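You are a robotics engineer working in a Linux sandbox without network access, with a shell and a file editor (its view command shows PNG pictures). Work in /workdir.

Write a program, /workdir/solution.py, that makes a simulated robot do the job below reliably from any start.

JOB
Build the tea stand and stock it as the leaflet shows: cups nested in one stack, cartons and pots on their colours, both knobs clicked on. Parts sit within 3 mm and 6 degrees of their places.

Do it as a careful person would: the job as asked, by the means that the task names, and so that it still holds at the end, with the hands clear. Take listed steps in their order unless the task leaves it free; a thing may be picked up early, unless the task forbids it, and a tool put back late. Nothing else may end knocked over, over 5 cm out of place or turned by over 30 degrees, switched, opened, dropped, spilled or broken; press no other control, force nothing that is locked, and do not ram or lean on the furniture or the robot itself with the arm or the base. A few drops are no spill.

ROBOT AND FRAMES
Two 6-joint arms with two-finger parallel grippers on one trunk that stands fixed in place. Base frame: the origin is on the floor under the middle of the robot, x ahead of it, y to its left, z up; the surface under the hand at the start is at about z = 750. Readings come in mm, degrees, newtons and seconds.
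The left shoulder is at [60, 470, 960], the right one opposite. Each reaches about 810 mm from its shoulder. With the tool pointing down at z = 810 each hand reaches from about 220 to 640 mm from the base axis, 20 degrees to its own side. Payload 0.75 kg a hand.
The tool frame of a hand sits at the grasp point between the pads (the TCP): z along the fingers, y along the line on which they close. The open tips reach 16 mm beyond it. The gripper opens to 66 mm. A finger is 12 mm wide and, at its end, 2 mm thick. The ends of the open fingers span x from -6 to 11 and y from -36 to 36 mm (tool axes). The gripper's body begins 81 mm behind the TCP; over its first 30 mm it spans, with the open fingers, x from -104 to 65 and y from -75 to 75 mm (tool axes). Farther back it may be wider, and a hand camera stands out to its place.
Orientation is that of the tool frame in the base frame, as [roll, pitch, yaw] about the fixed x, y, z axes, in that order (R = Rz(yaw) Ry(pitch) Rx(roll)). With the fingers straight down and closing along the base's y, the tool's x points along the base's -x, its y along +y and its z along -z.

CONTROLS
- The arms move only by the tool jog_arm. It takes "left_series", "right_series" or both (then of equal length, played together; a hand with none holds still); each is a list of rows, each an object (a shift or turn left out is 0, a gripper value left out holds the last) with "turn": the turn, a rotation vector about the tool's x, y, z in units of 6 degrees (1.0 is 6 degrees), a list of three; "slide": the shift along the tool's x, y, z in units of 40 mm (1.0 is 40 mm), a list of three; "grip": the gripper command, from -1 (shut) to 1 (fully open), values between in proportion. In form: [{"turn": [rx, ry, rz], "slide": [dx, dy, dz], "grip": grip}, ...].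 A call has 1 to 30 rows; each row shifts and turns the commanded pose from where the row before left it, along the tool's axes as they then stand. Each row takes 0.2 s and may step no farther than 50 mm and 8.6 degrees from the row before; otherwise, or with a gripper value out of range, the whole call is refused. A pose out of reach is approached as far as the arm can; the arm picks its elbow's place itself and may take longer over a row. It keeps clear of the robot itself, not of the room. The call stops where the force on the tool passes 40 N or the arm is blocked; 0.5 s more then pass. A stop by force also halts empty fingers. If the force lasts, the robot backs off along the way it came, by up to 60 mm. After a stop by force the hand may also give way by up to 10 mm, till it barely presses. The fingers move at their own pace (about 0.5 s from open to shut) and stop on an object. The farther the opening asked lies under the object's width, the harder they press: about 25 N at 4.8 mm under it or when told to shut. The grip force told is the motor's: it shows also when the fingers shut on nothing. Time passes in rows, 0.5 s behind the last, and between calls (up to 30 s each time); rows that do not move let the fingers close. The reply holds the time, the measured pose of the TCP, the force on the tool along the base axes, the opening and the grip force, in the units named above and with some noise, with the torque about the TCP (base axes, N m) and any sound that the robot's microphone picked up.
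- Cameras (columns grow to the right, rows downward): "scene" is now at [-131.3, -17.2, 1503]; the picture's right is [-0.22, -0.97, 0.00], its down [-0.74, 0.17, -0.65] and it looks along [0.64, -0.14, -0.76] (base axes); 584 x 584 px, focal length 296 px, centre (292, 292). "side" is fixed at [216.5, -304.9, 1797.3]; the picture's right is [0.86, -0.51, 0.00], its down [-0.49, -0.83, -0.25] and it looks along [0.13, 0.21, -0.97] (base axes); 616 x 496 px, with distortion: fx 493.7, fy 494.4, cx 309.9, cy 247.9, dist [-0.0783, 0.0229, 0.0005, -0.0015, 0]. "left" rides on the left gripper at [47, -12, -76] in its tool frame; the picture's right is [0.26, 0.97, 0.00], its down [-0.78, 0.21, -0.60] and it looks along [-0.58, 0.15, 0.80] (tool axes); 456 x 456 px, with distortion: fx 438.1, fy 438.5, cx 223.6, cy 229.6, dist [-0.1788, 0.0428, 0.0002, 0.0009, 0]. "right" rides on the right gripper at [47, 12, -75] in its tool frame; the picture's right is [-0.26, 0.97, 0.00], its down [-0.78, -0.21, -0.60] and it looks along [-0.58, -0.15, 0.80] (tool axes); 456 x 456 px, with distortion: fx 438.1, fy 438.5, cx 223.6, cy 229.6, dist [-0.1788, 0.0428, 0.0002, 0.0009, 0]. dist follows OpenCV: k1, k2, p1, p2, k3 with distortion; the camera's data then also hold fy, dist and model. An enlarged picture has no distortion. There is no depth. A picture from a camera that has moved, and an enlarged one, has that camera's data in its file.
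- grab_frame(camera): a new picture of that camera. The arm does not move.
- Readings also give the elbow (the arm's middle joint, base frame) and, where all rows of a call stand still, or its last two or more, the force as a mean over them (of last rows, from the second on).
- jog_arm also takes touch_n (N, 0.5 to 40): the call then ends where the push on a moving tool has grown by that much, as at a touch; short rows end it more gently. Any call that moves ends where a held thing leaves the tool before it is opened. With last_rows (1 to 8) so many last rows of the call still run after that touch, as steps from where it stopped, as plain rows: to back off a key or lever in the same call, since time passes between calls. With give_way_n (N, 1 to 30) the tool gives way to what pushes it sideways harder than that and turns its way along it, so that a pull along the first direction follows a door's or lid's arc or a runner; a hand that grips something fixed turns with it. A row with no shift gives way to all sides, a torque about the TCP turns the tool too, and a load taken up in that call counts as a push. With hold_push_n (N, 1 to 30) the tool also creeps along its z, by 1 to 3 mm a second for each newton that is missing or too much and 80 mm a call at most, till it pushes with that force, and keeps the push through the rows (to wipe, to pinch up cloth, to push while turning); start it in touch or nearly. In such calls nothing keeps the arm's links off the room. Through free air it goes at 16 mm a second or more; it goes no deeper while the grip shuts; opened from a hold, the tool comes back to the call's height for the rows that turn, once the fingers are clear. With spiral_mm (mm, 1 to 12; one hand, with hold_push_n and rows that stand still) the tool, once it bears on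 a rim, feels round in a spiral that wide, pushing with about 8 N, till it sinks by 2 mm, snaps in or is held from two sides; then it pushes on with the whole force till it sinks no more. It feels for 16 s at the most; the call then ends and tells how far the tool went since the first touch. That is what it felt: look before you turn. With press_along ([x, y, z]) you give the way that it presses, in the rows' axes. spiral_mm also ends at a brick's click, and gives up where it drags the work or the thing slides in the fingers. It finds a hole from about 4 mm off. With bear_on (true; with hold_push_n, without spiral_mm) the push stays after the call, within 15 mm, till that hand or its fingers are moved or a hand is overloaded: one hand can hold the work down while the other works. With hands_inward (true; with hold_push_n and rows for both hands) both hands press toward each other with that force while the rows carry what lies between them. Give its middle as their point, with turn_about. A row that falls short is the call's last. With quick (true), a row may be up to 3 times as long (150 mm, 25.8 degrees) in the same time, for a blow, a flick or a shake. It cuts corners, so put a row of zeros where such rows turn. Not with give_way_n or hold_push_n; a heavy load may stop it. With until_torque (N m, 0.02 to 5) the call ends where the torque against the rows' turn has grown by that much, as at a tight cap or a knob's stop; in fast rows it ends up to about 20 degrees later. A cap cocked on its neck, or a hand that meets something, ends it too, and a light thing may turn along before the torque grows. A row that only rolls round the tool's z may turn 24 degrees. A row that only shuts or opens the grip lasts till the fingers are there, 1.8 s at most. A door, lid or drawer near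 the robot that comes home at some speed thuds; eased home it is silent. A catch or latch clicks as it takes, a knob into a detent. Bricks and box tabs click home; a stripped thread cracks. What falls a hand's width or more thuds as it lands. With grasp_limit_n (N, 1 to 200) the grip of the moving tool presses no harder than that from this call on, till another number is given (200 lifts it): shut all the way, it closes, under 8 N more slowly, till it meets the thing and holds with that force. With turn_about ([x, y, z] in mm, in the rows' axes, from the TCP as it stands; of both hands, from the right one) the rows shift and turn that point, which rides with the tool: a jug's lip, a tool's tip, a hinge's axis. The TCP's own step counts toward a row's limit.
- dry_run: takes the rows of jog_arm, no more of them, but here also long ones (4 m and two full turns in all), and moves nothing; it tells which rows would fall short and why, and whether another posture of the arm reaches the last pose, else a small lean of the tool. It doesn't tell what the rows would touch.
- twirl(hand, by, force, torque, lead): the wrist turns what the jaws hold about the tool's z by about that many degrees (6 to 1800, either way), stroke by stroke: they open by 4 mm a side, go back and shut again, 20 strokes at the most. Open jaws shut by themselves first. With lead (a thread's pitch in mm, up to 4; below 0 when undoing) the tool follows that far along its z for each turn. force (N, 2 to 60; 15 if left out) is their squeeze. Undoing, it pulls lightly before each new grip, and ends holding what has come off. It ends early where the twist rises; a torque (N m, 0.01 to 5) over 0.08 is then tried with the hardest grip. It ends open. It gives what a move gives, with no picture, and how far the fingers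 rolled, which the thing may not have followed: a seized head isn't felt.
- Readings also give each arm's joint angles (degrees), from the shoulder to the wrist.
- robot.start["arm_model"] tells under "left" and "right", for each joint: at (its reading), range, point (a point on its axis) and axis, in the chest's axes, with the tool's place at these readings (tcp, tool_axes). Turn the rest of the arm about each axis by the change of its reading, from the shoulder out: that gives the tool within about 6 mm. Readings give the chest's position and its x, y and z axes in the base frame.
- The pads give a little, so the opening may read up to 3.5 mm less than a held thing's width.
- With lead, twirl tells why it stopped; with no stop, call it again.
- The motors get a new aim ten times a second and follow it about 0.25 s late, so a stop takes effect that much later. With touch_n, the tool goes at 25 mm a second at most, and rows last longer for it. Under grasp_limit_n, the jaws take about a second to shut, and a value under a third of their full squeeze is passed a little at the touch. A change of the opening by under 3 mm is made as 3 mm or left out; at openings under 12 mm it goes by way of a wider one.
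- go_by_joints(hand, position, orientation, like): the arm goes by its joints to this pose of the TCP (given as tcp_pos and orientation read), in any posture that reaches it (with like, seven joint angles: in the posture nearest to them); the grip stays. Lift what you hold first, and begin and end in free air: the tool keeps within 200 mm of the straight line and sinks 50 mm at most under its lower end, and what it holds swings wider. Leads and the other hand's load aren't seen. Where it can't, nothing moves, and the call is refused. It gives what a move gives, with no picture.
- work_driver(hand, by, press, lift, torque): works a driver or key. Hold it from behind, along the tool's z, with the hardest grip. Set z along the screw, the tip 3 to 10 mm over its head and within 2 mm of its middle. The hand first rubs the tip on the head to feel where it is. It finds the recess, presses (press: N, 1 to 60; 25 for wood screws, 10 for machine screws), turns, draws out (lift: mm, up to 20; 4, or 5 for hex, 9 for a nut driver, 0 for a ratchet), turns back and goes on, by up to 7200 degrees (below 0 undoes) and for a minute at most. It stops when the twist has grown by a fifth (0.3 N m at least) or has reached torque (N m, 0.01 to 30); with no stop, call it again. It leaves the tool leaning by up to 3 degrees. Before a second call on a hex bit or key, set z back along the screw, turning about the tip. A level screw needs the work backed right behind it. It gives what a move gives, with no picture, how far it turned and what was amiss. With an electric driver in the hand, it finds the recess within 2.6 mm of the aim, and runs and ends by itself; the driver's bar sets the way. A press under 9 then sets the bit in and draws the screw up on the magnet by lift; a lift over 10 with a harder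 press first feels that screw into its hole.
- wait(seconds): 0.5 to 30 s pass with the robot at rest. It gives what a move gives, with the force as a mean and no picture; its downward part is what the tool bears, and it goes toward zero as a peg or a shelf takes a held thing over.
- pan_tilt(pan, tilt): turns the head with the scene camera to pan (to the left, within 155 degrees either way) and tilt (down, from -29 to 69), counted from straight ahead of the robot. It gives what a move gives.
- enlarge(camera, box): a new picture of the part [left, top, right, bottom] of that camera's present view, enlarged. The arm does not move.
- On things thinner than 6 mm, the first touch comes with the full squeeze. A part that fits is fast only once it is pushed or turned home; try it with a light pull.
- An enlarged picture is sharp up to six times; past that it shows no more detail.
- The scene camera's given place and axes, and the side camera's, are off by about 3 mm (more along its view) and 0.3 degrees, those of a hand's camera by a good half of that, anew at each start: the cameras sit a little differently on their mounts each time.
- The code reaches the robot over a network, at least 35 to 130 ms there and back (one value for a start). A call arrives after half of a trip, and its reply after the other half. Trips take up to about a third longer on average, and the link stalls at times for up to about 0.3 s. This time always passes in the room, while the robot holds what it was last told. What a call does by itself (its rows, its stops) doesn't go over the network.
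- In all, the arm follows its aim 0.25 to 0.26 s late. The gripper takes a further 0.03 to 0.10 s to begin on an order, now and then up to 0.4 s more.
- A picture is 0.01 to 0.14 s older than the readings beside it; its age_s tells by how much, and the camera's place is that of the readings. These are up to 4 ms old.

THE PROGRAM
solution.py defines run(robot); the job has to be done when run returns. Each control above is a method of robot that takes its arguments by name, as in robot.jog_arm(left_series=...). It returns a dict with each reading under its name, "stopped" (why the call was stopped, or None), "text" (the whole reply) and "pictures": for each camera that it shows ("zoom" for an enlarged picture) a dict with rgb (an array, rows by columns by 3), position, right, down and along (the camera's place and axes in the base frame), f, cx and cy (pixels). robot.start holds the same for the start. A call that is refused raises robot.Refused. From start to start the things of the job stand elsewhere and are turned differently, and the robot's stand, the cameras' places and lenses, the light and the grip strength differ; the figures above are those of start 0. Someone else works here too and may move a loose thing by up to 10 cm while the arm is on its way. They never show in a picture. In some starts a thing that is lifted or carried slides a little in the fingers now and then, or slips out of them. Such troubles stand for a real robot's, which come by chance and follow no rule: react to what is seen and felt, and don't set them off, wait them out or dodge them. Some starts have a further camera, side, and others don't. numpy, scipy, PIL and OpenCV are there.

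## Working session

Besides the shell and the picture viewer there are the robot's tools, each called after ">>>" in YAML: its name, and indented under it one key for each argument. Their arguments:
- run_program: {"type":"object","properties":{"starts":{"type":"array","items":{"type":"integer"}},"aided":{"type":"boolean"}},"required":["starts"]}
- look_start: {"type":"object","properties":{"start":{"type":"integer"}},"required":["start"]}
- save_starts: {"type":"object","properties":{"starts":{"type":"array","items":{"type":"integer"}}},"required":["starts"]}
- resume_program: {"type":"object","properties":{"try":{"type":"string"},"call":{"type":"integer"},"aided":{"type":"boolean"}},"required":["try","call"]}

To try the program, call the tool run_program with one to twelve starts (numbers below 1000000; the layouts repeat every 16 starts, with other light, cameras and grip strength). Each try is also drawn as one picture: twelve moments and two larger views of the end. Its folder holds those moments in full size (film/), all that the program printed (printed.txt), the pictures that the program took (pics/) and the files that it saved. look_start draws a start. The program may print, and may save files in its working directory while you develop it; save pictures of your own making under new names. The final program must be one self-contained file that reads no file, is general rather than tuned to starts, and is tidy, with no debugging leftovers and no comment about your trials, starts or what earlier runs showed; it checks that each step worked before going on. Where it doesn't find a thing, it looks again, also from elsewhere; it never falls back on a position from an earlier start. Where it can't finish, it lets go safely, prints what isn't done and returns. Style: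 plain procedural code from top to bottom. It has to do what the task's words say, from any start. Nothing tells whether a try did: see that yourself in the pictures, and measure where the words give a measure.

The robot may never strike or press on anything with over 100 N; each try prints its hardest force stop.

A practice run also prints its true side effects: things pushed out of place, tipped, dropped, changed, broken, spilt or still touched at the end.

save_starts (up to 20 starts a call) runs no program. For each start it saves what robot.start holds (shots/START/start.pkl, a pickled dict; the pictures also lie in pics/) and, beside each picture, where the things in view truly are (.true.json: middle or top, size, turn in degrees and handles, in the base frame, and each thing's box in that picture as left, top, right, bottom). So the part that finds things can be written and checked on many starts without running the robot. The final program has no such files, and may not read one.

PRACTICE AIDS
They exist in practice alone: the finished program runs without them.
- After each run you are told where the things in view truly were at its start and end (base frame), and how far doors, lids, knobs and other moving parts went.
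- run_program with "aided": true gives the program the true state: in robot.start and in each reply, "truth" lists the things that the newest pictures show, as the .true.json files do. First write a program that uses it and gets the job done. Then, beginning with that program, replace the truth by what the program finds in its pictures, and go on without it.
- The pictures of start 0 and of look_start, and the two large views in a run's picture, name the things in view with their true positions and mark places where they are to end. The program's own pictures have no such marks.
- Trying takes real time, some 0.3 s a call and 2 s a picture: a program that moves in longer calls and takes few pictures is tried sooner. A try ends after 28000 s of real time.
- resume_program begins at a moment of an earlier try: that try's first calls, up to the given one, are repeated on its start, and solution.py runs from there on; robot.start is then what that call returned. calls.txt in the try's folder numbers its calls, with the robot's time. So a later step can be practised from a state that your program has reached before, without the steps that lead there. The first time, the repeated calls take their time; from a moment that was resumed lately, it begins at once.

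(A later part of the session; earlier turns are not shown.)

```bash
cd /workdir; cat src/40_arm.py src/45_path.py
```

```text
# ---------------------------------------------------------------- the arms' build
# Joint angles here: heading, lean of the upper arm, bend of the elbow, forearm roll, wrist bend, tool roll.
# The readings are off by what the frames stand, flange (the joints' zeros), tool and camera come to hold.

def set_up_arm(start, hand):
    model = start["arm_model"][hand]
    chest = pose(start["chest position"], nearest_rotation(start["chest axes"]))
    shoulder, elbow, wrist = np.array(model["point"])[[1, 3, 5]]
    tool = chest @ pose(model["tcp"], nearest_rotation(model["tool_axes"]))
    arm = dict(name=hand, side=1 if hand == "left" else -1, shoulder=pose(apply(chest, shoulder)), aim=tool, reading=tool,
               lengths=(norm(elbow - shoulder), norm(wrist - elbow), norm(model["tcp"] - wrist)), held=None, resting=False,
               mount=inverse(tool) @ stated_pose(start["pictures"][hand]))
    arm["stand"] = frame(arm["shoulder"], None, (5, 5, 2, 0.4, 0.4, 0.2))
    arm["flange"] = frame(np.eye(4), arm["stand"], (0.8, 0.8, 0.6, 2.2, 2.2, 2.2))
    arm["tool"] = frame(np.eye(4), arm["flange"], TOOL_PLAY)
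    arm["camera"] = frame(arm["mount"], arm["tool"], (1.8, 1.8, 1.8, 0.2, 0.2, 0.2))
    arm["grip"] = frame(np.eye(4), arm["tool"], np.ones(6))
    arm["fingers"] = [frame(np.eye(4), arm["tool"], shape=s, play=0.05) for s in FINGER_SHAPES]
    arm["palm"] = frame(np.eye(4), arm["tool"], shape=palm_shape(arm["side"]))
    arm["limbs"] = [frame(np.eye(4), arm["stand"], shape=s) for s in (UPPER_ARM, FOREARM)]
    ARMS[hand] = arm


def other(arm):
    return ARMS["right" if arm["name"] == "left" else "left"]


def links(arm, q):
    """Poses of upper arm, forearm, wrist housing, wrist and tool about the shoulder; each has its z along the link."""
    upper_length, fore_length, hand_length = arm["lengths"]
    upper = pose(rotation=turn((0, 0, q[0])) @ turn((0, q[1], 0)))
    fore = upper @ pose((0, 0, upper_length), turn((0, q[2], 0)))
    housing = fore @ pose((0, 0, fore_length), turn((0, 0, q[3])))
    wrist = housing @ pose(rotation=turn((0, q[4], 0)))
    return upper, fore, housing, wrist, wrist @ pose((0, 0, hand_length), turn((0, 0, q[5])))


def solve_joints(arm, T):
    """Joint angles, elbow up, that put the tool at poses about the shoulder, or as near as the stretched arm gets."""
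    upper, fore, hand = arm["lengths"]
    x, y, z = np.moveaxis(T[..., :3, 3] - hand * T[..., :3, 2], -1, 0)
    reach, heading = np.sqrt(x * x + y * y + z * z), np.arctan2(y, x)
    bend = np.arccos(np.clip((reach ** 2 - upper ** 2 - fore ** 2) / (2 * upper * fore), -1, 1))
    lean = np.arccos(z / reach) - np.arctan2(fore * np.sin(bend), upper + fore * np.cos(bend))
    along = np.stack([np.sin(lean + bend) * np.cos(heading), np.sin(lean + bend) * np.sin(heading), np.cos(lean + bend)], -1)
    level = np.stack([-np.sin(heading), np.cos(heading), 0 * heading], -1)
    R = np.stack([np.cross(level, along), level, along], -2) @ T[..., :3, :3]
    wrist = np.arctan2(R[..., 1, 2], R[..., 0, 2]), np.arccos(np.clip(R[..., 2, 2], -1, 1)), np.arctan2(R[..., 2, 1], -R[..., 2, 0])
    return np.degrees(np.stack([heading, lean, bend, *wrist], -1))


def joints_for(arm, T):
    return solve_joints(arm, inverse(arm["stand"]["T"]) @ T)


def tool_at(arm, q):
    return arm["stand"]["T"] @ links(arm, q)[-1]


def strain(arm, q):
    """How awkward postures are; infinite beyond the joints' ranges."""
    reading = q - arm["flange"]["total"]
    room = np.minimum(reading - LOW_JOINTS, HIGH_JOINTS - reading)
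    return np.where(room.min(-1) < 0, np.inf, (1 - np.minimum(room / 16, 1)) ** 2 @ (1, 1, 3, 1, 2, 1))


def note_reading(arm, reading):
    """Moves the frames of an arm to a new reading of its tool's pose."""
    moved = difference(arm["reading"], reading)
    keep = np.exp(-norm(moved[:3]) / 250 - norm(moved[3:]) / 50 - 0.005)
    arm["tool"]["T"] = step(keep * difference(np.eye(4), arm["tool"]["T"]))
    loosen(arm["tool"], TOOL_PLAY * np.sqrt(1 - keep ** 2), keep)
    arm["reading"] = reading
    arm["q"] = solve_joints(arm, inverse(arm["shoulder"]) @ reading) + arm["flange"]["total"]
    upper, _, housing, _, tool = links(arm, arm["q"])
    gear = [100 * difference(tool, links(arm, arm["q"] + 0.01 * joint)[-1]) for joint in np.eye(6)]
    arm["flange"].update(T=tool, gear=np.transpose(gear))
    arm["limbs"][0]["T"], arm["limbs"][1]["T"] = upper, housing


def note_reply(reply):
    STATE["reply"] = reply
    for line in reply["text"].lower().splitlines():
        if line.strip().startswith("heard"):
            STATE["snaps"] += line.count("snap") + line.count("click") - line.count("pop")
    for hand, arm in ARMS.items():
        roll, pitch, yaw = reply[hand + "_orientation"]
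        note_reading(arm, pose(reply[hand + "_tcp_pos"], turn((0, 0, yaw)) @ turn((0, pitch, 0)) @ turn((roll, 0, 0))))
        arm["opening"] = reply[hand + "_gripper_width"]
        for finger, side in zip(arm["fingers"], (1, -1)):
            finger["T"] = pose((0, side * arm["opening"] / 2, 0))
        if arm["held"] and arm["held"]["kind"] == "cup":
            arm["held"]["shape"]["stretch"][1] = np.clip(arm["opening"] / CUP_WIDTH, 0.7, 1)


def bodies_of(arm):
    return arm["fingers"] + [arm["palm"]] + arm["limbs"]


# ---------------------------------------------------------------- moving

def jog(arm, aims, stride=30.0, **options):
    """Leads the commanded pose through the aims. Returns why it was stopped, or None."""
    rows = []
    for A, B in zip([arm["aim"]] + aims, aims):
        shift, spin = B[:3, 3] - A[:3, 3], difference(A, B)[3:]
        count = max(1, int(np.ceil(max(norm(shift), 4.5 * norm(spin)) / stride)))
        for i in range(count):
            axes = A[:3, :3] @ turn(spin * i / count)
            rows.append({"slide": (shift @ axes / count / 40).tolist(), "turn": (spin / count / 6).tolist()})
    arm["aim"] = aims[-1]
    for first in range(0, len(rows), 30):
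        reply = STATE["robot"].jog_arm(**{arm["name"] + "_series": rows[first:first + 30]}, **options)
        note_reply(reply)
        if reply["stopped"]:
            arm["aim"] = arm["reading"]
            return reply["stopped"]
    return None


def aim_for(arm, q):
    return arm["shoulder"] @ links(arm, q - arm["flange"]["total"])[-1]


def turn_joints(arm, by, stride=14.0):
    """Moves the aim by as much as turns the joints by these angles."""
    q = solve_joints(arm, inverse(arm["shoulder"]) @ arm["aim"])
    return jog(arm, [arm["shoulder"] @ links(arm, q + by)[-1]], stride)


def joints_toward(arm, goal):
    return joints_for(arm, goal) - joints_for(arm, where(arm["tool"]))


def set_opening(arm, opening, **options):
    rows = [{"grip": float(np.clip(opening / 33 - 1, -1, 1))}]
    note_reply(STATE["robot"].jog_arm(**{arm["name"] + "_series": rows}, **options))


# ---------------------------------------------------------------- room to move
# A relief holds the height of all that stands on the table, once for each margin by which that is widened.

def relief(without=None):
    heights = np.full(RELIEF_CELLS, TABLE_Z, np.float32)
    for thing in known_things():
        if thing is without or any(thing is arm["held"] for arm in ARMS.values()):
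            continue
        T = where(thing)
        for solid in thing["shape"]["solids"]:
            corners = apply(T, solid["corners"])
            cells = (corners[:, :2] - RELIEF_CORNER) / RELIEF_PITCH
            low, high = (np.clip(np.round(c), 0, RELIEF_CELLS).astype(int) for c in (cells.min(0) - 1, cells.max(0) + 2))
            if (high <= low).any():
                continue
            inside = np.zeros(high - low, np.uint8)
            cv2.fillConvexPoly(inside, cv2.convexHull(np.round(16 * (cells - low)[:, ::-1]).astype(np.int32)), 1, shift=4)
            x, y = np.ogrid[low[0]:high[0], low[1]:high[1]]
            x, y = x * RELIEF_PITCH + RELIEF_CORNER[0] - T[0, 3], y * RELIEF_PITCH + RELIEF_CORNER[1] - T[1, 3]
            top = np.full(inside.shape, corners[:, 2].max())
            for normal, offset in zip(solid["normals"] @ T[:3, :3].T, solid["offsets"]):
                if normal[2] > 0.3:
                    top = np.minimum(top, T[2, 3] + (offset - normal[0] * x - normal[1] * y) / normal[2])
            patch = heights[low[0]:high[0], low[1]:high[1]]
            np.maximum(patch, top * inside, out=patch, casting="unsafe")
    sizes = [2 * round(margin / RELIEF_PITCH) + 1 for margin in MARGINS]
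    return np.dstack([cv2.dilate(heights, cv2.getStructuringElement(cv2.MORPH_ELLIPSE, (size, size))) for size in sizes])


def wary_relief():
    """The relief, at least as high all over as the things whose places are not known."""
    tops = [TRAY_Z + THINGS[name]["shape"]["high"][2] for name, _, _ in PARTS if not THINGS[name]["known"]]
    return np.maximum(relief(), max(tops, default=TABLE_Z))


def height_over(land, points):
    """For each margin, how far the lowest of the points is above the relief."""
    cells = np.clip(((points[:, :2] - RELIEF_CORNER) / RELIEF_PITCH + 0.5).astype(int), 0, np.subtract(RELIEF_CELLS, 1))
    return (points[:, 2:] - land[cells[:, 0], cells[:, 1]]).min(0)


def room(land, points):
    """The gap that the points keep to all things, here and on the way straight up, as far as the largest margin."""
    return np.minimum(height_over(land, points), MARGINS).max()


def finger_points(opening):
    return np.vstack([skin(body) + (0, side * opening / 2, 0) for body, side in zip(FINGER_SHAPES, (1, -1))])


def arm_points(arm, q):
    """Points of the palm and the forearm in a posture."""
    _, _, housing, _, tool = (arm["stand"]["T"] @ link for link in links(arm, q))
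    return np.vstack([apply(tool, skin(arm["palm"]["shape"], 7)), apply(housing, skin(FOREARM, 14))])


def carried_points(arm):
    """Points of the fingers and of what they hold, in the tool's axes."""
    held = arm["held"]
    load = [apply(inverse(where(arm["tool"])) @ where(held), skin(held["shape"]))] if held else []
    return np.vstack([finger_points(arm["opening"])] + load)


def raised(arm, q, height):
    """The posture with the tool that much higher, and drawn toward the shoulder if it would be out of reach."""
    T = shifted(links(arm, q)[-1], height * UP)
    upper, fore, hand = arm["lengths"]
    wrist = T[:3, 3] - hand * T[:3, 2]
    reach_squared = upper ** 2 + fore ** 2 + 2 * upper * fore * np.cos(np.radians(min(q[2], LOW_JOINTS[2] + 6)))
    T[:2, 3] -= wrist[:2] * max(0, 1 - np.sqrt(max(reach_squared - wrist[2] ** 2, 1)) / norm(wrist[:2]))
    return solve_joints(arm, T)


def postures_between(a, b):
    count = int(np.ceil(max(abs(b - a) @ (0.5, 0.5, 0.3, 0.2, 0.2, 0.15), 1)))
    return list(np.linspace(a, b, count + 1)[1:])


def route(arm, goal, land):
    """Three legs of postures, up, across and down, that lead to the goal with the most room."""
    carried, start, found = carried_points(arm), arm["q"], []
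    wanted = SAFE_HEIGHT + (10 + 0.3 * abs(apply(arm["grasp"]["T"], PAD)[0]) if arm["held"] else 0)
    for height, extra in itertools.product((0, 30, 60, 100, 150, 200), (0, 80)):
        level = max(tool_at(arm, q)[2, 3] for q in (start, goal)) + height
        first, last = (raised(arm, q, min(level - tool_at(arm, q)[2, 3], 2 * height)) for q in (start, goal))
        first, last = (q if np.isfinite(strain(arm, q)) else end for q, end in ((first, start), (last, goal)))
        middle = raised(arm, (first + last) / 2, extra)
        if not np.isfinite(strain(arm, middle)):
            middle = (first + last) / 2
        legs = [postures_between(start, first), postures_between(first, middle) + postures_between(middle, last),
                postures_between(last, goal)]
        gaps = [[height_over(land, np.vstack([arm_points(arm, q), apply(tool_at(arm, q), carried)])) for q in leg[::2]]
                for leg in legs]
        lack = max(wanted - min(gap[-1] for gap in gaps[1]), 0) + 10 * max(-min(gap[0] for gap in gaps[0] + gaps[2]), 0)
        found.append((lack, legs))
        if lack == 0:
            break
    return min(found, key=lambda item: item[0])[1]


def travel(arm, goal):
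    """Takes the tool over all things to a true pose. Returns whether it got there."""
    q, land = joints_for(arm, goal), wary_relief()
    arm["free"] = []
    for _ in range(3):
        for leg in route(arm, q, land):
            aims = [shifted(aim_for(arm, posture), SAG * UP) for posture in leg]
            if norm(difference(arm["aim"], aims[-1])) > 4 and jog(arm, aims[(len(aims) - 1) % 3::3], 36):
                break
        miss = difference(where(arm["tool"]), goal)
        if norm(miss[:3]) < 20 and norm(miss[3:]) < 6:
            return True
        arm["aim"] = shifted(arm["reading"], SAG * UP)
    return False


def viewpoint(arm, eye, target):
    """An easy pose of the tool that has its camera at or near the eye, looking at the target."""
    land, found = wary_relief(), []
    homeward = unit((arm["stand"]["T"][:3, 3] - eye) * (1, 1, 0))
    for pull, roll in itertools.product(range(0, 250, 40), range(0, 360, 15)):
        position = eye + pull * homeward
        T = tool_pose(position, target - position, (0.1, 1, 0)) @ flat(0, 0, 0, roll) @ inverse(arm["camera"]["T"])
        q = joints_for(arm, T)
        found.append((strain(arm, q) + pull / 100 + (q[3] / 150) ** 2 + (q[5] / 150) ** 2, T, q))
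    for cost, T, q in sorted(found, key=lambda item: item[0]):
        points = np.vstack([arm_points(arm, q), apply(T, carried_points(arm))])
        if np.isfinite(cost) and height_over(land, points)[-1] > SAFE_HEIGHT:
            return T
    return None
```

```bash
cd /workdir; cat src/50_look.py src/60_plan.py
```

```text
# ---------------------------------------------------------------- looking

def take(camera, points=None):
    """A view of a camera: the whole picture, or enlarged so that it just shows the given points."""
    eye, wide = (STATE["scene"] if camera == "scene" else ARMS[camera]["camera"]), STATE["wide"][camera]
    size = np.array(wide["rgb"].shape[1::-1])
    if points is not None:
        X = apply(inverse(where(eye)), points)
        pixels = project(wide, X[X[:, 2] > 20])
    if points is None or not len(pixels) or np.ptp(pixels, axis=0).max() > 0.8 * size.min():
        reply = STATE["robot"].grab_frame(camera=camera)
    else:
        half = max(np.ptp(pixels, axis=0).max() / 2, size.min() / 11.5)
        middle = np.clip((pixels.min(0) + pixels.max(0)) / 2, half, size - half)
        box = np.r_[np.ceil(middle - half), np.floor(middle + half)].astype(int).tolist()
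        reply = STATE["robot"].enlarge(camera=camera, box=box)
    picture = reply["pictures"].get("zoom") or reply["pictures"][camera]
    if "left_tcp_pos" in reply:
        note_reply(reply)
    if camera == "scene":
        eye["on"]["T"] = stated_pose(picture)
    return dict(picture, frame=eye, camera=camera, robot=[body for arm in ARMS.values() for body in bodies_of(arm)])


def frozen(view):
    """A view that stays of use after the robot has moved on."""
    tray = THINGS["tray"]
    return dict(view, frame=frame(inverse(where(tray)) @ where(view["frame"]), tray),
                robot=[frame(where(body), shape=body["shape"]) for body in view["robot"]])


def around(T, x, y, z):
    """The corners of a box in the axes of a pose."""
    return apply(T, list(itertools.product(x, y, z)))


def observe(views, things=None):
    """Fits the known things and the arms to views taken together, unless the fit turns out a bad one."""
    things = known_things() if things is None else things
    for thing in things:
        loosen(thing, (0.08, 0.08, 0.03, 0.02, 0.02, 0.03))
    fingers = [finger for view in views if view["camera"] in ARMS and "dist" in view for finger in ARMS[view["camera"]]["fingers"]]
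    memory = remember()
    groups = fit(views, things + fingers)
    judged = [g for g in groups if g["thing"]["slot"] is not None]
    bad = [view for view in views if agreement(judged, view=view)[0] < 0.35]
    if bad:
        restore(memory)
        rest = [view for view in views if not any(view is b for b in bad)]
        return observe(rest, things) if rest else []
    return groups


def observe_anew(views, thing, f, guesses, sigmas):
    """Observes, and if the thing's edges agree poorly, tries other poses of the frame that carries it.

    Returns the share of its edges that are found in the end."""
    before, found = remember(), []
    share, count = agreement(observe(views), thing)
    if share > 0.6:
        return share
    after = remember()
    for T in guesses:
        restore(before)
        f["T"] = T
        loosen(f, sigmas)
        found.append((agreement(fit(views, [thing]), thing)[1], f["T"]))
    most, T = max(found, key=lambda item: item[0])
    if most < 1.4 * count + 10:
        restore(after)
        return share
    restore(before)
    f["T"] = T
    loosen(f, np.minimum(sigmas, 1))
    return agreement(observe(views), thing)[0]


def forget_moved(groups):
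    """Forgets the loose things that the groups should show and do not. Returns whether there were any."""
    loose = [t for t in known_things() if t["on"] is THINGS["tray"] and t["kind"] != "base"]
    moved = [t for t in loose if sum(len(g["good"]) for g in groups if g["thing"] is t) > 40 and agreement(groups, t)[0] < 0.25]
    for thing in moved:
        thing["known"] = False
    return bool(moved)


# ---------------------------------------------------------------- finding things anywhere on the table

def likeness(logs, colours):
    """How well log colours fit expected ones, from 0 to 1, whatever the shading."""
    gap = logs - colours
    shade, slack = gap.mean(-1), 0.09 + 0.35 * colours.std(-1)
    return np.exp(-0.5 * (3 * gap.var(-1) / slack ** 2 + (np.maximum(abs(shade) - 0.3, 0) / 0.3) ** 2))


def explain(view, thing=None):
    """Adds coarse cells to a view: their log colours without the cast, how far known things explain them, and their depth.

    With a thing, only the cells that show this newly found thing are renewed."""
    C, things = where(view["frame"]), known_things()
    if thing is None:
        logs = np.log(cv2.resize(view["rgb"], None, fx=1 / CELL, fy=1 / CELL, interpolation=cv2.INTER_AREA) + np.float32(DARK))
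        pixels = (np.mgrid[:logs.shape[0], :logs.shape[1]][::-1].reshape(2, -1).T + 0.5) * CELL
        view["rays"] = sight(view, pixels) @ C[:3, :3].T
    depth, owner, colour = cast([(b["shape"], where(b)) for b in ([thing] if thing else things + view["robot"])], C[:3, 3], view["rays"])
    if thing is None:
        gap = logs.reshape(-1, 3) - colour
        teal = np.isfinite(gap[:, 0]) & (colour @ (-1, 0, 1) > 0.25)
        casts = [np.median(gap[part], axis=0) for part in (teal, np.isfinite(gap[:, 0]) & ~teal) if part.sum() > 100]
        view["logs"] = logs - np.float32(np.mean(casts, axis=0) if casts else 0)
        robot = (owner >= len(things)).reshape(logs.shape[:2]).astype(np.uint8)
        view["depth"] = np.where(cv2.dilate(robot, np.ones((5, 5))), 0, depth.reshape(robot.shape)).astype(np.float32)
        explained = np.nan_to_num(likeness(view["logs"], colour.reshape(logs.shape)), nan=0.7)
        view["explained"] = cv2.dilate(explained.astype(np.float32), np.ones((2, 2)))
    else:
        nearer = depth.reshape(view["depth"].shape) < view["depth"]
        view["depth"][nearer] = depth[nearer.ravel()]
        view["explained"][nearer] = 1


def evidence(view, body):
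    """For each cell, how much it speaks for an unknown thing of this shape's colours (up to 1) or against it."""
    match = np.max([likeness(view["logs"], np.log(np.multiply(c, 0.8) + DARK)) for c in body["colours"]], axis=0)
    return ((0.15 + 0.85 * match) * (1 - view["explained"]) - 0.3 * (1 - match) * view["explained"]).astype(np.float32)


def candidates(thing, views, resting, yaws, pitch=4.0):
    """Poses on the tray's plane at which a thing would fill unexplained patches of its colour, with their scores."""
    xs, ys = np.arange(-520, 520, pitch), np.arange(-250, 220, pitch)
    tray, body = where(THINGS["tray"]), thing["shape"]
    levels = np.linspace(0, min(apply(resting, body["corners"])[:, 2].max(), body["height"]), 9)[1::2]
    reach = np.arange(-int(body["radius"] / pitch) - 4, int(body["radius"] / pitch) + 5) * pitch
    grid = apply(tray, np.stack(np.meshgrid(xs, ys, levels), -1).reshape(-1, 3))
    total, seen = np.zeros((2, len(ys), len(xs) * len(levels)), np.float32)
    for view in views:
        X = apply(inverse(where(view["frame"])), grid).astype(np.float32)
        X[:, 2] = np.maximum(X[:, 2], 1)
        pixels = project(view, X).reshape(len(ys), -1, 2)
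        weight = (read_pixels(view["depth"], pixels / CELL) > norm(X, axis=1).reshape(seen.shape) - 8) & in_picture(view, pixels)
        total += weight * read_pixels(evidence(view, body), pixels / CELL)
        seen += weight
    layers = (total / (seen + 0.5)).reshape(len(ys), len(xs), -1)
    scores = np.zeros((len(yaws), len(ys), len(xs)))
    for (turned, yaw), (layer, z) in itertools.product(enumerate(yaws), enumerate(levels)):
        gap = distance_to(body, flat(0, 0, 0, yaw) @ resting, np.dstack(np.meshgrid(reach, reach, z)).reshape(-1, 3))
        inside, outside = gap < 1, (gap > 5) & (gap < 13)
        for image, area, weight in ((layers[..., layer], inside, 1), (np.maximum(layers[..., layer], 0), outside, -0.7)):
            kernel = area.reshape(len(reach), -1) / max(area.sum(), 1)
            scores[turned] += weight * cv2.filter2D(image, -1, kernel) / len(levels)
    best, turned = scores.max(0), scores.argmax(0)
    found = []
    for row, column in np.argwhere((best == cv2.dilate(best, np.ones((7, 7)))) & (best > 0.08)):
        x, y = xs[column], ys[row]
        floor = 0 if abs(x) < 372 and -190 < y < 130 else TABLE_Z - TRAY_Z
        found.append((best[row, column], tray @ flat(x, y, floor, yaws[turned[row, column]]) @ resting))
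    return sorted(found, key=lambda item: -item[0])


def try_pose(thing, T, sigmas, views):
    """Fits a thing from a guessed pose. Returns the share of its edges that the views then show, and their number."""
    put(thing, T, THINGS["tray"], sigmas)
    thing["known"] = True
    return agreement(fit(views, [thing]), thing)


def find(thing, views):
    """Looks in explained views for a thing that stands anywhere on the table. Returns whether it is known now."""
    thing["known"] = False
    yaws = [0] if thing["shape"]["round"] else np.arange(0, 180, 12)
    memory, best, merit = remember(), None, 0.0
    for score, T in candidates(thing, views, np.eye(4), yaws)[:4]:
        if score > merit:
            share, count = try_pose(thing, T, (5, 5, 0.5, 0.2, 0.2, 0.2 if thing["shape"]["round"] else 8), views)
            if share > 0.45 and count > 8 and score * share > merit:
                best, merit = remember(), score * share
            restore(memory)
    if best:
        restore(best)
        for view in views:
            explain(view, thing)
    return thing["known"]


# ---------------------------------------------------------------- the first survey

def tray_in(view):
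    """The pose of the tray by the outline of its colour, or None."""
    logs = np.log(cv2.GaussianBlur(view["rgb"], (0, 0), 1) + np.float32(DARK))
    teal = (logs[..., 1] - logs[..., 0] > 0.25) & (logs[..., 2] - logs[..., 0] > 0.25) & (abs(logs[..., 2] - logs[..., 1]) < 0.35)
    teal = cv2.morphologyEx(teal.astype(np.uint8), cv2.MORPH_OPEN, np.ones((2, 2)), anchor=(0, 0))
    C = where(view["frame"])
    rays = sight(view, np.argwhere(teal)[:, ::-1] + 1.5) @ C[:3, :3].T
    rays = rays[rays[:, 2] < -0.1]
    points = (C[:2, 3] + rays[:, :2] * ((TRAY_Z + 3 - C[2, 3]) / rays[:, 2:])).astype(np.float32)
    for radius in (520, 450, 420) if len(points) > 200 else ():
        centre = np.percentile(points, (3, 97), axis=0).mean(0)
        points = points[norm(points - centre, axis=1) < radius]
        middle, (width, depth), angle = cv2.minAreaRect(points)
        if abs(max(width, depth) - 744) < 50 and abs(min(width, depth) - 320) < 50:
            return flat(*middle, TRAY_Z, (angle if width > depth else angle + 90) % 180 - 180) @ pose((0, 30, 0))
    return None


def table_views():
    """Three enlarged views of the scene camera that cover the tray and the table round it."""
    tray = where(THINGS["tray"])
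    return [take("scene", around(tray, (x - 150, x + 150), (-270, 160), (0, 60))) for x in (-270, 0, 270)]


def set_up_things():
    for name, kind, _ in [("tray", "tray", None)] + PARTS:
        THINGS[name] = frame(np.eye(4), THINGS.get("tray"), np.ones(6), shape=dict(SHAPES[kind], stretch=np.ones(3)),
                             kind=kind, name=name, play=EDGE_PLAY.get(kind, 0.1), known=False, done=False, snapped=False)


def find_kit():
    """Finds the tray, and the wooden parts in their holders. Returns the views of the table, if it has."""
    tray, base = THINGS["tray"], THINGS["base"]
    for head in (None, (0, 50), (-25, 50), (25, 50)):
        if head:
            note_reply(STATE["robot"].pan_tilt(pan=head[0], tilt=head[1]))
        T = tray_in(take("scene"))
        if T is None:
            continue
        put(tray, T, None, (8, 8, 0.1, 0.02, 0.02, 1.2))
        tray["known"] = True
        holders = [THINGS[name] for name, _, home in PARTS if home is not None]
        for name, _, home in PARTS:
            if home is not None:
                put(THINGS[name], T @ home, tray, (0.8, 0.4, 0.1, 0.4, 0.05, 0.15))
                THINGS[name]["known"] = True
        views = table_views()
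        if agreement(observe(views, holders))[0] < 0.5:
            continue
        memory, outcomes = remember(), []
        for yaw in (0, 180):
            share, count = try_pose(base, where(tray) @ flat(0, 0, 0, yaw), (15, 8, 0.1, 0.03, 0.03, 2.5), views)
            outcomes.append((share * count, share, remember()))
            restore(memory)
        _, share, memory = max(outcomes, key=lambda outcome: outcome[0])
        restore(memory)
        if share > 0.5:
            return views
    return []


# ---------------------------------------------------------------- grasps
# A spot is where the middle of the pads lies on a thing: x, y, z, the turn and the roll of the line on which the
# fingers close, the width that they meet, and how little that hold is liked.

def spots_of(kind):
    if kind == "wall":
        return [(x, 0, 42, 0, 0, 6, (x / 70) ** 2) for x in (0, -22, 22, -68, 68, -95, 95, -115, 115)]
    if kind == "divider":
        return [(x, 0, z, 0, 0, 6, (x / 70) ** 2 + cost) for x in (0, -16, 16, -32, 32, -45, 45) for z, cost in ((50, 0), (57, 0.5))]
    if kind == "panel":
        places = ((0, 118), (12, 116), (23, 98), (34, 78), (44, 58))
        return [(side * x, 0, z, 0, 0, 6, (x / 70) ** 2) for x, z in places for side in (1, -1) if x or side > 0]
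    if kind == "rail":
        holds = ((0, 10.5, 0), (-11, 8, 0.4), (11, 8, 0.4), (-22, 7, 1), (22, 7, 1), (-30, 7, 1.8), (30, 7, 1.8))
        return [(side * x, 0, z, 0, roll, 24, (x / 45) ** 2 + cost) for roll, z, cost in holds
                for x in (0, 20, 40, 55, 70, 110, 125, 140) for side in (1, -1) if x or side > 0]
    if kind in CARTONS:
        spots = [(0, y, z, 90, 0, 56, abs(y) / 15 + cost) for y in (0, -4, 4) for z, cost in ((63, 0), (69, 0.3), (73, 1))]
        return spots + [(x, 0, 63, 0, 0, 22, (x / 30) ** 2) for x in (0, -14, 14)]
    if kind in POTS:
        return [(0, 0, 56, 0, 0, 34, 0), (0, 0, 63, 0, 0, 34, 0.4)]
    return [(0, 0, 55, 0, 0, 58, 0)] if kind == "cup" else [(0, 0, 11, 0, 0, 20, 0)]


def grasps_of(kind):
    """All poses of the tool, in a thing's axes, that take it with the palm clear of it, and how it is then held."""
    body = SHAPES[kind]
    if "grasps" not in body:
        body["grasps"] = []
        palms = np.vstack([skin(arm["palm"]["shape"])[::3] for arm in ARMS.values()])
        for (x, y, z, yaw, roll, width, cost), lean in itertools.product(spots_of(kind), np.arange(-67.5, 68, 7.5)):
            hand = pose(rotation=turn((0, lean + 180, 0))) @ pose(-PAD)
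            T, held = flat(x, y, z, yaw) @ pose(rotation=turn((roll, 0, 0))) @ hand, flat(x, y, z + 3.5 * bool(roll), yaw) @ hand
            if distance_to(body, np.eye(4), apply(T, palms)).min() > 8:
                depth = body["high"][2] - apply(T, finger_points(width))[:, 2].min()
                body["grasps"].append(dict(T=T, held=held, width=width, opening=min(width + (13 if roll else 18), 66), depth=depth,
                                           cost=cost + 0.6 * (lean / 60) ** 2))
    return body["grasps"]


def twins(thing, T):
    """The poses in which a thing looks the same as in T."""
    return np.array([T @ flat(0, 0, 0, yaw) for yaw in range(0, 360, 15 if thing["shape"]["round"] else 180)])


# ---------------------------------------------------------------- choosing arms and grasps
# A site is one end of a transfer for one arm: it knows the tool's poses for each grasp and each twin of the thing's pose.

def entry_height(thing, T, land):
    """How far above its place a thing is clear of all that stands near."""
    return 10 - min(height_over(land, apply(T, skin(thing["shape"])))[2], 0)


def site(arm, thing, T, land, grasps, taking):
    places = twins(thing, T)
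    poses = places[None] @ np.array([grasp["T" if taking else "held"] for grasp in grasps])[:, None]
    above = poses.copy()
    above[..., 2, 3] += HOVER + (np.array([[grasp["depth"]] for grasp in grasps]) if taking else entry_height(thing, T, land) - 10)
    q = joints_for(arm, poses)
    bounds = strain(arm, q) + strain(arm, joints_for(arm, above)) + 0.2 * (q[..., 3] / 150) ** 2 + 0.2 * (q[..., 5] / 150) ** 2
    return dict(arm=arm, land=land, grasps=grasps, places=places, poses=poses, q=q, bounds=bounds, taking=taking, rated={})


def rate(end, index):
    """The cost of a grasp at a site, with the room that it leaves, and the twin pose for which that holds."""
    if index not in end["rated"]:
        grasp, best = end["grasps"][index], (np.inf, None)
        fingers = finger_points(grasp["opening"] if end["taking"] else min(grasp["width"] + RELEASE, 66))
        for twin in np.argsort(end["bounds"][index]):
            if end["bounds"][index, twin] >= best[0]:
                break
            finger_room = room(end["land"], apply(end["poses"][index, twin], fingers))
            arm_room = room(end["land"], arm_points(end["arm"], end["q"][index, twin])) if finger_room > 1 else 0
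            if arm_room > 4:
                cost = end["bounds"][index, twin] + 3 / finger_room + 12 / arm_room - 15 / MARGINS[-1]
                best = min(best, (cost, end["places"][twin]), key=lambda item: item[0])
        end["rated"][index] = best
    return end["rated"][index]


def best_grasps(ends, count=1, limit=np.inf):
    """The best grasps that serve at all these sites, as (cost, index) pairs."""
    grasps = ends[0]["grasps"]
    bounds = np.array([grasp["cost"] for grasp in grasps]) + sum(end["bounds"].min(1) for end in ends)
    found = []
    for index in np.argsort(bounds):
        if bounds[index] >= (found[-1][0] if len(found) == count else limit):
            break
        cost = grasps[index]["cost"]
        for end in ends:
            cost = cost + rate(end, index)[0] if cost < limit else np.inf
        if cost < limit:
            found = sorted(found + [(cost, index)])[:count]
    return found


def transfer(cost, source, target, index):
    return dict(cost=cost, arm=source["arm"], grasp=source["grasps"][index], start=rate(source, index)[1], end=rate(target, index)[1])


def free_places(thing, land):
    """Poses on the tray or the table in which a thing would stand well apart from all others."""
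    tray, places = where(THINGS["tray"]), []
    if thing["kind"] in PLATES:
        holders = [tray @ flat(x, y, 0) for x in (-110, 110) for y in (-145.7, -92.8)]
        return [T for T in holders if height_over(land, apply(T, skin(thing["shape"])))[2] > -10.5]
    foot = skin(thing["shape"])[skin(thing["shape"])[:, 2] < 12]
    for x, y, yaw in itertools.product(range(-540, 541, 45), range(-160, 121, 40), (0,) if thing["shape"]["round"] else range(0, 180, 30)):
        local = flat(x, y, 0 if abs(x) < 372 else TABLE_Z - TRAY_Z, yaw)
        points = apply(local, foot)
        if abs(points[:, 0]).max() < 600 and points[:, 1].min() > -205 and height_over(land, apply(tray, points))[-1] > -1:
            places.append(tray @ local)
    return places


def plan_relay(thing, sources, targets, land):
    """The first of two transfers, by way of a free place, or None."""
    firsts, seconds = ([(end, best_grasps([end], 14)) for end in ends] for ends in (sources, targets))
    found = []
    for T in free_places(thing, land):
        halves = [[(end, [index for _, index in good], np.array([cost for cost, _ in good]),
                    site(end["arm"], thing, T, land, [end["grasps"][index] for _, index in good], not end["taking"]))
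                   for end, good in ends if good] for ends in (firsts, seconds)]
        if all(halves):
            found.append((sum(min((costs + stop["bounds"].min(1)).min() for _, _, costs, stop in half) for half in halves), halves))
    best = dict(cost=np.inf)
    for bound, halves in sorted(found, key=lambda item: item[0])[:40]:
        if bound < best["cost"]:
            first, second = (min(((cost + rate(stop, k)[0], end, indices[k], rate(stop, k)[1]) for end, indices, costs, stop in half
                                  for k, cost in enumerate(costs)), key=lambda item: item[0]) for half in halves)
            if first[0] + second[0] < best["cost"]:
                _, end, index, place = first
                best = dict(cost=first[0] + second[0], arm=end["arm"], grasp=end["grasps"][index], start=rate(end, index)[1], end=place)
    return best if "arm" in best else None


def sites_for(thing, goal):
    land, grasps = relief(without=thing), grasps_of(thing["kind"])
    return land, *([site(arm, thing, T, land, grasps, T is not goal) for arm in ARMS.values()] for T in (where(thing), goal))


def plan_direct(sources, targets):
    found = [transfer(cost, *ends, index) for ends in zip(sources, targets) for cost, index in best_grasps(ends)]
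    return min(found, key=lambda plan: plan["cost"], default=None)
```

```bash
cd /workdir; cat src/70_handle.py
```

```text
# ---------------------------------------------------------------- fine moves
# The joints' friction is steady only while they keep turning one way. So the tool comes down to its goal without
# ever rising, and the light wrist makes up for what it strays to the side.

def views_of(arm, points):
    """Enlarged views of the points by the scene camera and the resting hand, and the view of this hand."""
    cameras = ["scene"] + ([other(arm)["name"]] if other(arm)["resting"] else [])
    return [take(camera, points) for camera in cameras] + [take(arm["name"])]


def look(arm, points):
    return observe(views_of(arm, points))


def surroundings(thing, T, margin=25):
    low, high = thing["shape"]["low"] - margin, thing["shape"]["high"] + margin
    return around(T, *zip(low, high))


def slack(arm):
    """How far the tool is above its aim: some millimetres when it has come down freely, and more where it presses."""
    return arm["reading"][2, 3] - arm["aim"][2, 3]


def push(arm):
    """By how many millimetres the slack exceeds that of a free descent."""
    return slack(arm) - min(max(arm["free"][-4:] + [SLACK_DOWN - 1.5] + [SLACK_DOWN + 2] * (len(arm["free"]) < 2)), SLACK_DOWN + 3)


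def vertical(arm, height):
    """The turns of the joints that raise or lower the tool, with what their friction first takes up."""
    tool = where(arm["tool"])
    sunk = np.clip((slack(arm) - SLACK_UP) / (SLACK_DOWN - SLACK_UP), 0, 1)
    way = np.clip(joints_toward(arm, shifted(tool, np.sign(height) * UP)) / 0.04, -1, 1)
    backlash = sunk if height > 0 else max(0.75 - sunk, 0)
    return joints_toward(arm, shifted(tool, height * UP)) + backlash * FRICTION * way


def leverage(arm, point):
    """How far a point of the tool moves, in world axes, for a degree of each joint."""
    gear = arm["flange"]["gear"]
    return where(arm["tool"])[:3, :3] @ (gear[:3] + np.radians(np.cross(gear[3:].T, point)).T)


def sideways(arm, point, shift, yaw):
    """The turns of the joints, those of the wrist above all, that shift a point of the tool and turn it about the vertical."""
    tool, gear = where(arm["tool"]), arm["flange"]["gear"]
    fine = shift * min(1, 2.5 / max(norm(shift), 1e-6))
    J = np.vstack([leverage(arm, point), tool[2, :3] @ gear[3:]])
    return AGILITY * (J.T @ np.linalg.solve(J * AGILITY @ J.T, np.r_[fine, yaw])) + joints_toward(arm, shifted(tool, shift - fine))


def align(arm, goal, tolerance):
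    """Turns the tool as in the goal and brings it over the goal, at its present height."""
    for _ in range(4):
        tool = where(arm["tool"])
        over = shifted(goal, (tool[2, 3] - goal[2, 3]) * UP)
        miss = difference(tool, over)
        if norm(miss[3:]) < tolerance and norm(miss[:3]) < 2.5:
            break
        turn_joints(arm, joints_toward(arm, over))
    arm["free"] = []


def descend(arm, point, goal, least=3.0, press=5.0, leeway=0.0, exact=np.inf):
    """Lowers the tool in ever smaller steps till a point of it is as in the goal pose, and as exactly as asked.

    Returns False where it comes to bear on something."""
    last, waits = None, 0
    for _ in range(45):
        tool = where(arm["tool"])
        error = apply(goal, point) - apply(tool, point)
        aside = error * (1, 1, 0) * max(0, 1 - leeway / max(norm(error[:2]), 1e-6))
        down = error[2] < -0.6
        if not down and norm(aside) < exact + 0.06 * waits:
            return True
        waits += not down
        yaw = turn_vector(goal[:3, :3] @ tool[:3, :3].T)[2]
        drop = max(error[2], min(-least, 0.45 * error[2]), -30) if down else 0
        shift = (0.55 if drop < -5 else 0.75) * aside + (0 if last is None else 0.2 * (aside - last))
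        by = sideways(arm, point, shift, 0.5 * np.sign(yaw) * max(abs(yaw) - 0.08 - leeway / 2, 0))
        last = aside
        if turn_joints(arm, by + (vertical(arm, min(drop, -1.3)) if down else 0)):
            return False
        if down and apply(where(arm["tool"]), point)[2] - apply(tool, point)[2] < min(0.7 * drop, -0.9) and push(arm) < press:
            arm["free"].append(slack(arm))
        elif push(arm) > press:
            return False
    return False


def rub(arm, point, goal):
    """Slides a point of the tool that bears lightly on a rim to and fro across its goal. Returns whether it sinks in."""
    top, aim = apply(where(arm["tool"]), point)[2], arm["aim"]
    for _ in range(6):
        tool = where(arm["tool"])
        toward = unit((apply(goal, point) - apply(tool, point)) * (1, 1, 0))
        yaw = turn_vector(goal[:3, :3] @ tool[:3, :3].T)[2]
        ease = joints_toward(arm, shifted(tool, 0.7 * (push(arm) - 2.5) * UP))
        if turn_joints(arm, sideways(arm, point, 1.1 * toward, 0.5 * yaw) + ease):
            break
        if apply(where(arm["tool"]), point)[2] < top - 2:
            return True
    jog(arm, [aim])
    return False


def rise(arm, height):
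    """Lifts the tool straight up by about that much, or as far as the arm reaches."""
    top = where(arm["tool"])[2, 3] + height
    for _ in range(4):
        lack = top - where(arm["tool"])[2, 3]
        if lack < 3:
            break
        by = joints_toward(arm, tool_at(arm, raised(arm, arm["q"], lack + max(slack(arm) - SLACK_DOWN, 0)))) + vertical(arm, 0.01)
        turn_joints(arm, by, 10)
    arm["free"] = []


def relax(arm):
    """Takes the push out of the arm, so that the hand does not sink."""
    if slack(arm) > SLACK_DOWN:
        turn_joints(arm, joints_toward(arm, shifted(where(arm["tool"]), (slack(arm) - SLACK_DOWN + 2) * UP)))


# ---------------------------------------------------------------- taking hold and letting go

def holds(arm):
    return arm["held"] is not None and arm["opening"] > arm["grasp"]["width"] - (14 if arm["grasp"]["width"] > 12 else 4.2)


def attach(arm, thing, grasp):
    """Lets a thing ride with the hand that has shut on it, squared up between the pads."""
    T = inverse(where(arm["tool"])) @ where(thing)
    nominal = inverse(grasp["held"])
    pad = apply(inverse(T), PAD)
    if not thing["shape"]["round"]:
        R = turn(np.degrees(np.cross(T[:3, :3] @ nominal[1, :3], (0, 1, 0)))) @ T[:3, :3]
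        T = pose(PAD - R @ pad, R)
    T[1, 3] -= apply(T, apply(grasp["T"], PAD))[1]
    roll = abs(difference(grasp["T"], grasp["held"])[3:])
    put(arm["grip"], where(arm["tool"]), arm["tool"], np.r_[0.8, 0.25, 0.8, (0.5, 1.0, 0.5) + 0.3 * roll])
    put(thing, where(arm["tool"]) @ T, arm["grip"], np.full(6, 0.05))
    arm.update(held=thing, grasp=grasp)


def let_go(arm, carrier):
    """Opens the hand, a little higher if its fingers are caught, and takes it up."""
    thing, grasp = arm["held"], arm["grasp"]
    relax(arm)
    put(thing, where(thing), carrier, (0.8, 0.8, 0.8, 1, 1, 0.5))
    arm["held"], thing["shape"]["stretch"][1] = None, 1
    for _ in range(3):
        set_opening(arm, grasp["width"] + RELEASE)
        if arm["opening"] > grasp["width"] + 3:
            break
        rise(arm, 5)
    rise(arm, grasp["depth"] + 15)


def look_held(arm, place=None, touched=False):
    """Looks at what the hand holds, which may have slid and turned, and at its place. Returns whether it is still held."""
    thing, grip = arm["held"], arm["grip"]
    if not holds(arm):
        return False
    loosen(grip, (0.3, 0.1, 0.3, 0.2, 0.4, 0.2))
    if touched:
        loosen(grip, (0.7, 0.3, 0.7, 0.5, 1.5, 0.3))
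        loosen(THINGS["base"], (1.5, 1.5, 0, 0, 0, 0.5))
    views = views_of(arm, np.vstack([surroundings(thing, where(f)) for f in (place or thing, thing)]))
    down = unit(-where(arm["tool"])[2, :3] * (1, 0, 1))
    guesses = [pose(PAD + slide * down, turn((0, pivot, 0))) @ pose(-PAD) @ grip["T"]
               for slide in (0, 5, 10, 15, -5) for pivot in (0, -7, 7)]
    share = observe_anew(views, thing, grip, guesses, (3, 0.4, 3, 1.5, 4, 0.7))
    if place:
        follow(place)
    return holds(arm) and share > 0.3


def pick(arm, thing, plan):
    """Takes a thing from where it stands. Returns whether it is seen in the hand."""
    grasp = plan["grasp"]
    put(thing, plan["start"], thing["on"], (1.2, 1.2, 0.3, 0.3, 0.3, 0.1 if thing["shape"]["round"] else 1.2))
    arm["resting"] = False
    set_opening(arm, grasp["opening"])
    if not travel(arm, shifted(where(thing) @ grasp["T"], (grasp["depth"] + HOVER) * UP)):
        return False
    for height in (grasp["depth"] + 4, 0):
        groups = look(arm, surroundings(thing, where(thing)))
        thing["known"] = agreement(groups, thing)[0] > 0.4
        if forget_moved(groups) or not thing["known"]:
            rise(arm, 50)
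            return False
        if height:
            align(arm, where(thing) @ grasp["T"], 1.0)
        if not descend(arm, PAD, shifted(where(thing) @ grasp["T"], height * UP), exact=1.0):
            rise(arm, grasp["depth"] + HOVER)
            return False
    set_opening(arm, 0, grasp_limit_n=SQUEEZE.get(thing["kind"], 200))
    attach(arm, thing, grasp)
    rise(arm, 40)
    if thing["kind"] == "cup":
        loosen(arm["grip"], (3, 0.5, 2, 1, 3, 0))
    return look_held(arm)


# ---------------------------------------------------------------- putting things in their places
# A place is a frame with "gates": the heights above it at which the thing has to be exactly over it.

def hand_pose(arm, T):
    """The pose of the tool that brings what it holds to T."""
    return T @ inverse(where(arm["held"])) @ where(arm["tool"])


def foot_of(arm):
    """The foot of what the hand holds, in the tool's axes."""
    return (inverse(where(arm["tool"])) @ where(arm["held"]))[:3, 3]


def lower_held(arm, place, offset, **options):
    """Lowers the foot of what the hand holds to a point in the axes of its place."""
    return descend(arm, foot_of(arm), hand_pose(arm, where(place) @ pose(offset)), **options)


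def height_in(thing, place):
    return where(thing)[2, 3] - where(place)[2, 3]


def follow(place):
    """Moves a place over the tops of the parts that carry it."""
    things = [below["thing"] for below in place["below"]]
    tops = [apply(inverse(where(place["on"])) @ where(thing), thing["shape"]["height"] * UP) for thing in things]
    if tops:
        place["T"] = pose((*np.mean(tops, axis=0)[:2], place["T"][2, 3]), place["T"][:3, :3])
    if len(tops) == 2:
        x, y, _ = (tops[1] - tops[0]) @ place["T"][:3, :3]
        place["T"] = place["T"] @ flat(0, 0, 0, np.degrees(np.arctan(y / x)))


def release_height(arm, place):
    """How far above its place a thing is let go: a cup where the fingers are still over the rim of the one below."""
    if place["kind"] != "cup" or not place["below"]:
        return 0.0
    tips = apply(inverse(where(arm["held"])) @ where(arm["tool"]), finger_points(arm["opening"]))
    rim = height_in(place["below"][0]["thing"], place) + SHAPES["cup"]["height"]
    return max(rim + 4 - tips[:, 2].min(), 0)


def enter(arm, place, aside):
    """Lowers what the hand holds through the gates of its place till it is down or bears on something."""
    thing = arm["held"]
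    for number, gate in enumerate(place["gates"]):
        leeway = 0.4 * number
        if height_in(thing, place) > gate + 15:
            if not lower_held(arm, place, (*aside, gate + 9), leeway=leeway) or not look_held(arm, place):
                return
        if height_in(thing, place) > gate - 2:
            lower_held(arm, place, (*aside, gate + 2.5), least=1.5, press=3, leeway=leeway, exact=0.6)
            if not (lower_held(arm, place, (*aside, gate - 2.5), least=1.5, press=2.5, leeway=leeway)
                    or height_in(thing, place) < gate + 2 and rub(arm, foot_of(arm), hand_pose(arm, where(place) @ pose((*aside, 0))))):
                return
    lower_held(arm, place, (0, 0, release_height(arm, place) - 1), least=2.5, press=3.5, leeway=1.2)


def press_home(arm, snaps):
    """Pushes what the hand holds straight down, harder and harder till it snaps on, and takes the push back."""
    more = -2 * np.degrees(np.degrees(leverage(arm, foot_of(arm))[2] / 1000) / STIFFNESS)
    aim = arm["aim"]
    for _ in range(5):
        if STATE["snaps"] > snaps or turn_joints(arm, more):
            break
    jog(arm, [aim])


def seat(arm, place):
    """Takes what the hand holds to its place. Returns whether it is seen to be down in it."""
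    thing, first_gate, snaps = arm["held"], max(place["gates"], default=0), STATE["snaps"]
    clear = max(entry_height(thing, where(place), relief()) - 10, first_gate)
    if not travel(arm, hand_pose(arm, shifted(where(place), (clear + HOVER) * UP))) or not look_held(arm, place):
        return False
    for aside in PECKS:
        if height_in(thing, place) > clear + 12:
            align(arm, hand_pose(arm, where(place)), 0.5)
            if clear > first_gate + 10:
                lower_held(arm, place, (0, 0, clear + 3), exact=1.0)
        enter(arm, place, aside)
        if place["kind"] == "knob" and height_in(thing, place) < first_gate - 3:
            press_home(arm, snaps)
            if STATE["snaps"] > snaps:
                thing["snapped"] = True
                return True
        relax(arm)
        if not look_held(arm, place, True):
            return False
        height, turned = height_in(thing, place), norm(difference(where(place), where(thing))[3:5])
        drop = place["drop"] + release_height(arm, place)
        if height < drop + (1.6 if place["gates"] or place["below"] else 6) and turned < 3 + drop / 2 and place["kind"] != "knob":
            return True
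        if 1.6 < height < first_gate - 1.5 and place["kind"] == "wall" and rub(arm, foot_of(arm), hand_pose(arm, where(place))):
            continue
        gate = min([gate for gate in place["gates"] if gate > height - 5], default=height)
        rise(arm, (gate + 9 if turned < 2 else clear + HOVER) - height)
        loosen(THINGS["base"], (1.5, 1.5, 0, 0, 0, 0.5))
        if not look_held(arm, place):
            return False
    return False
```

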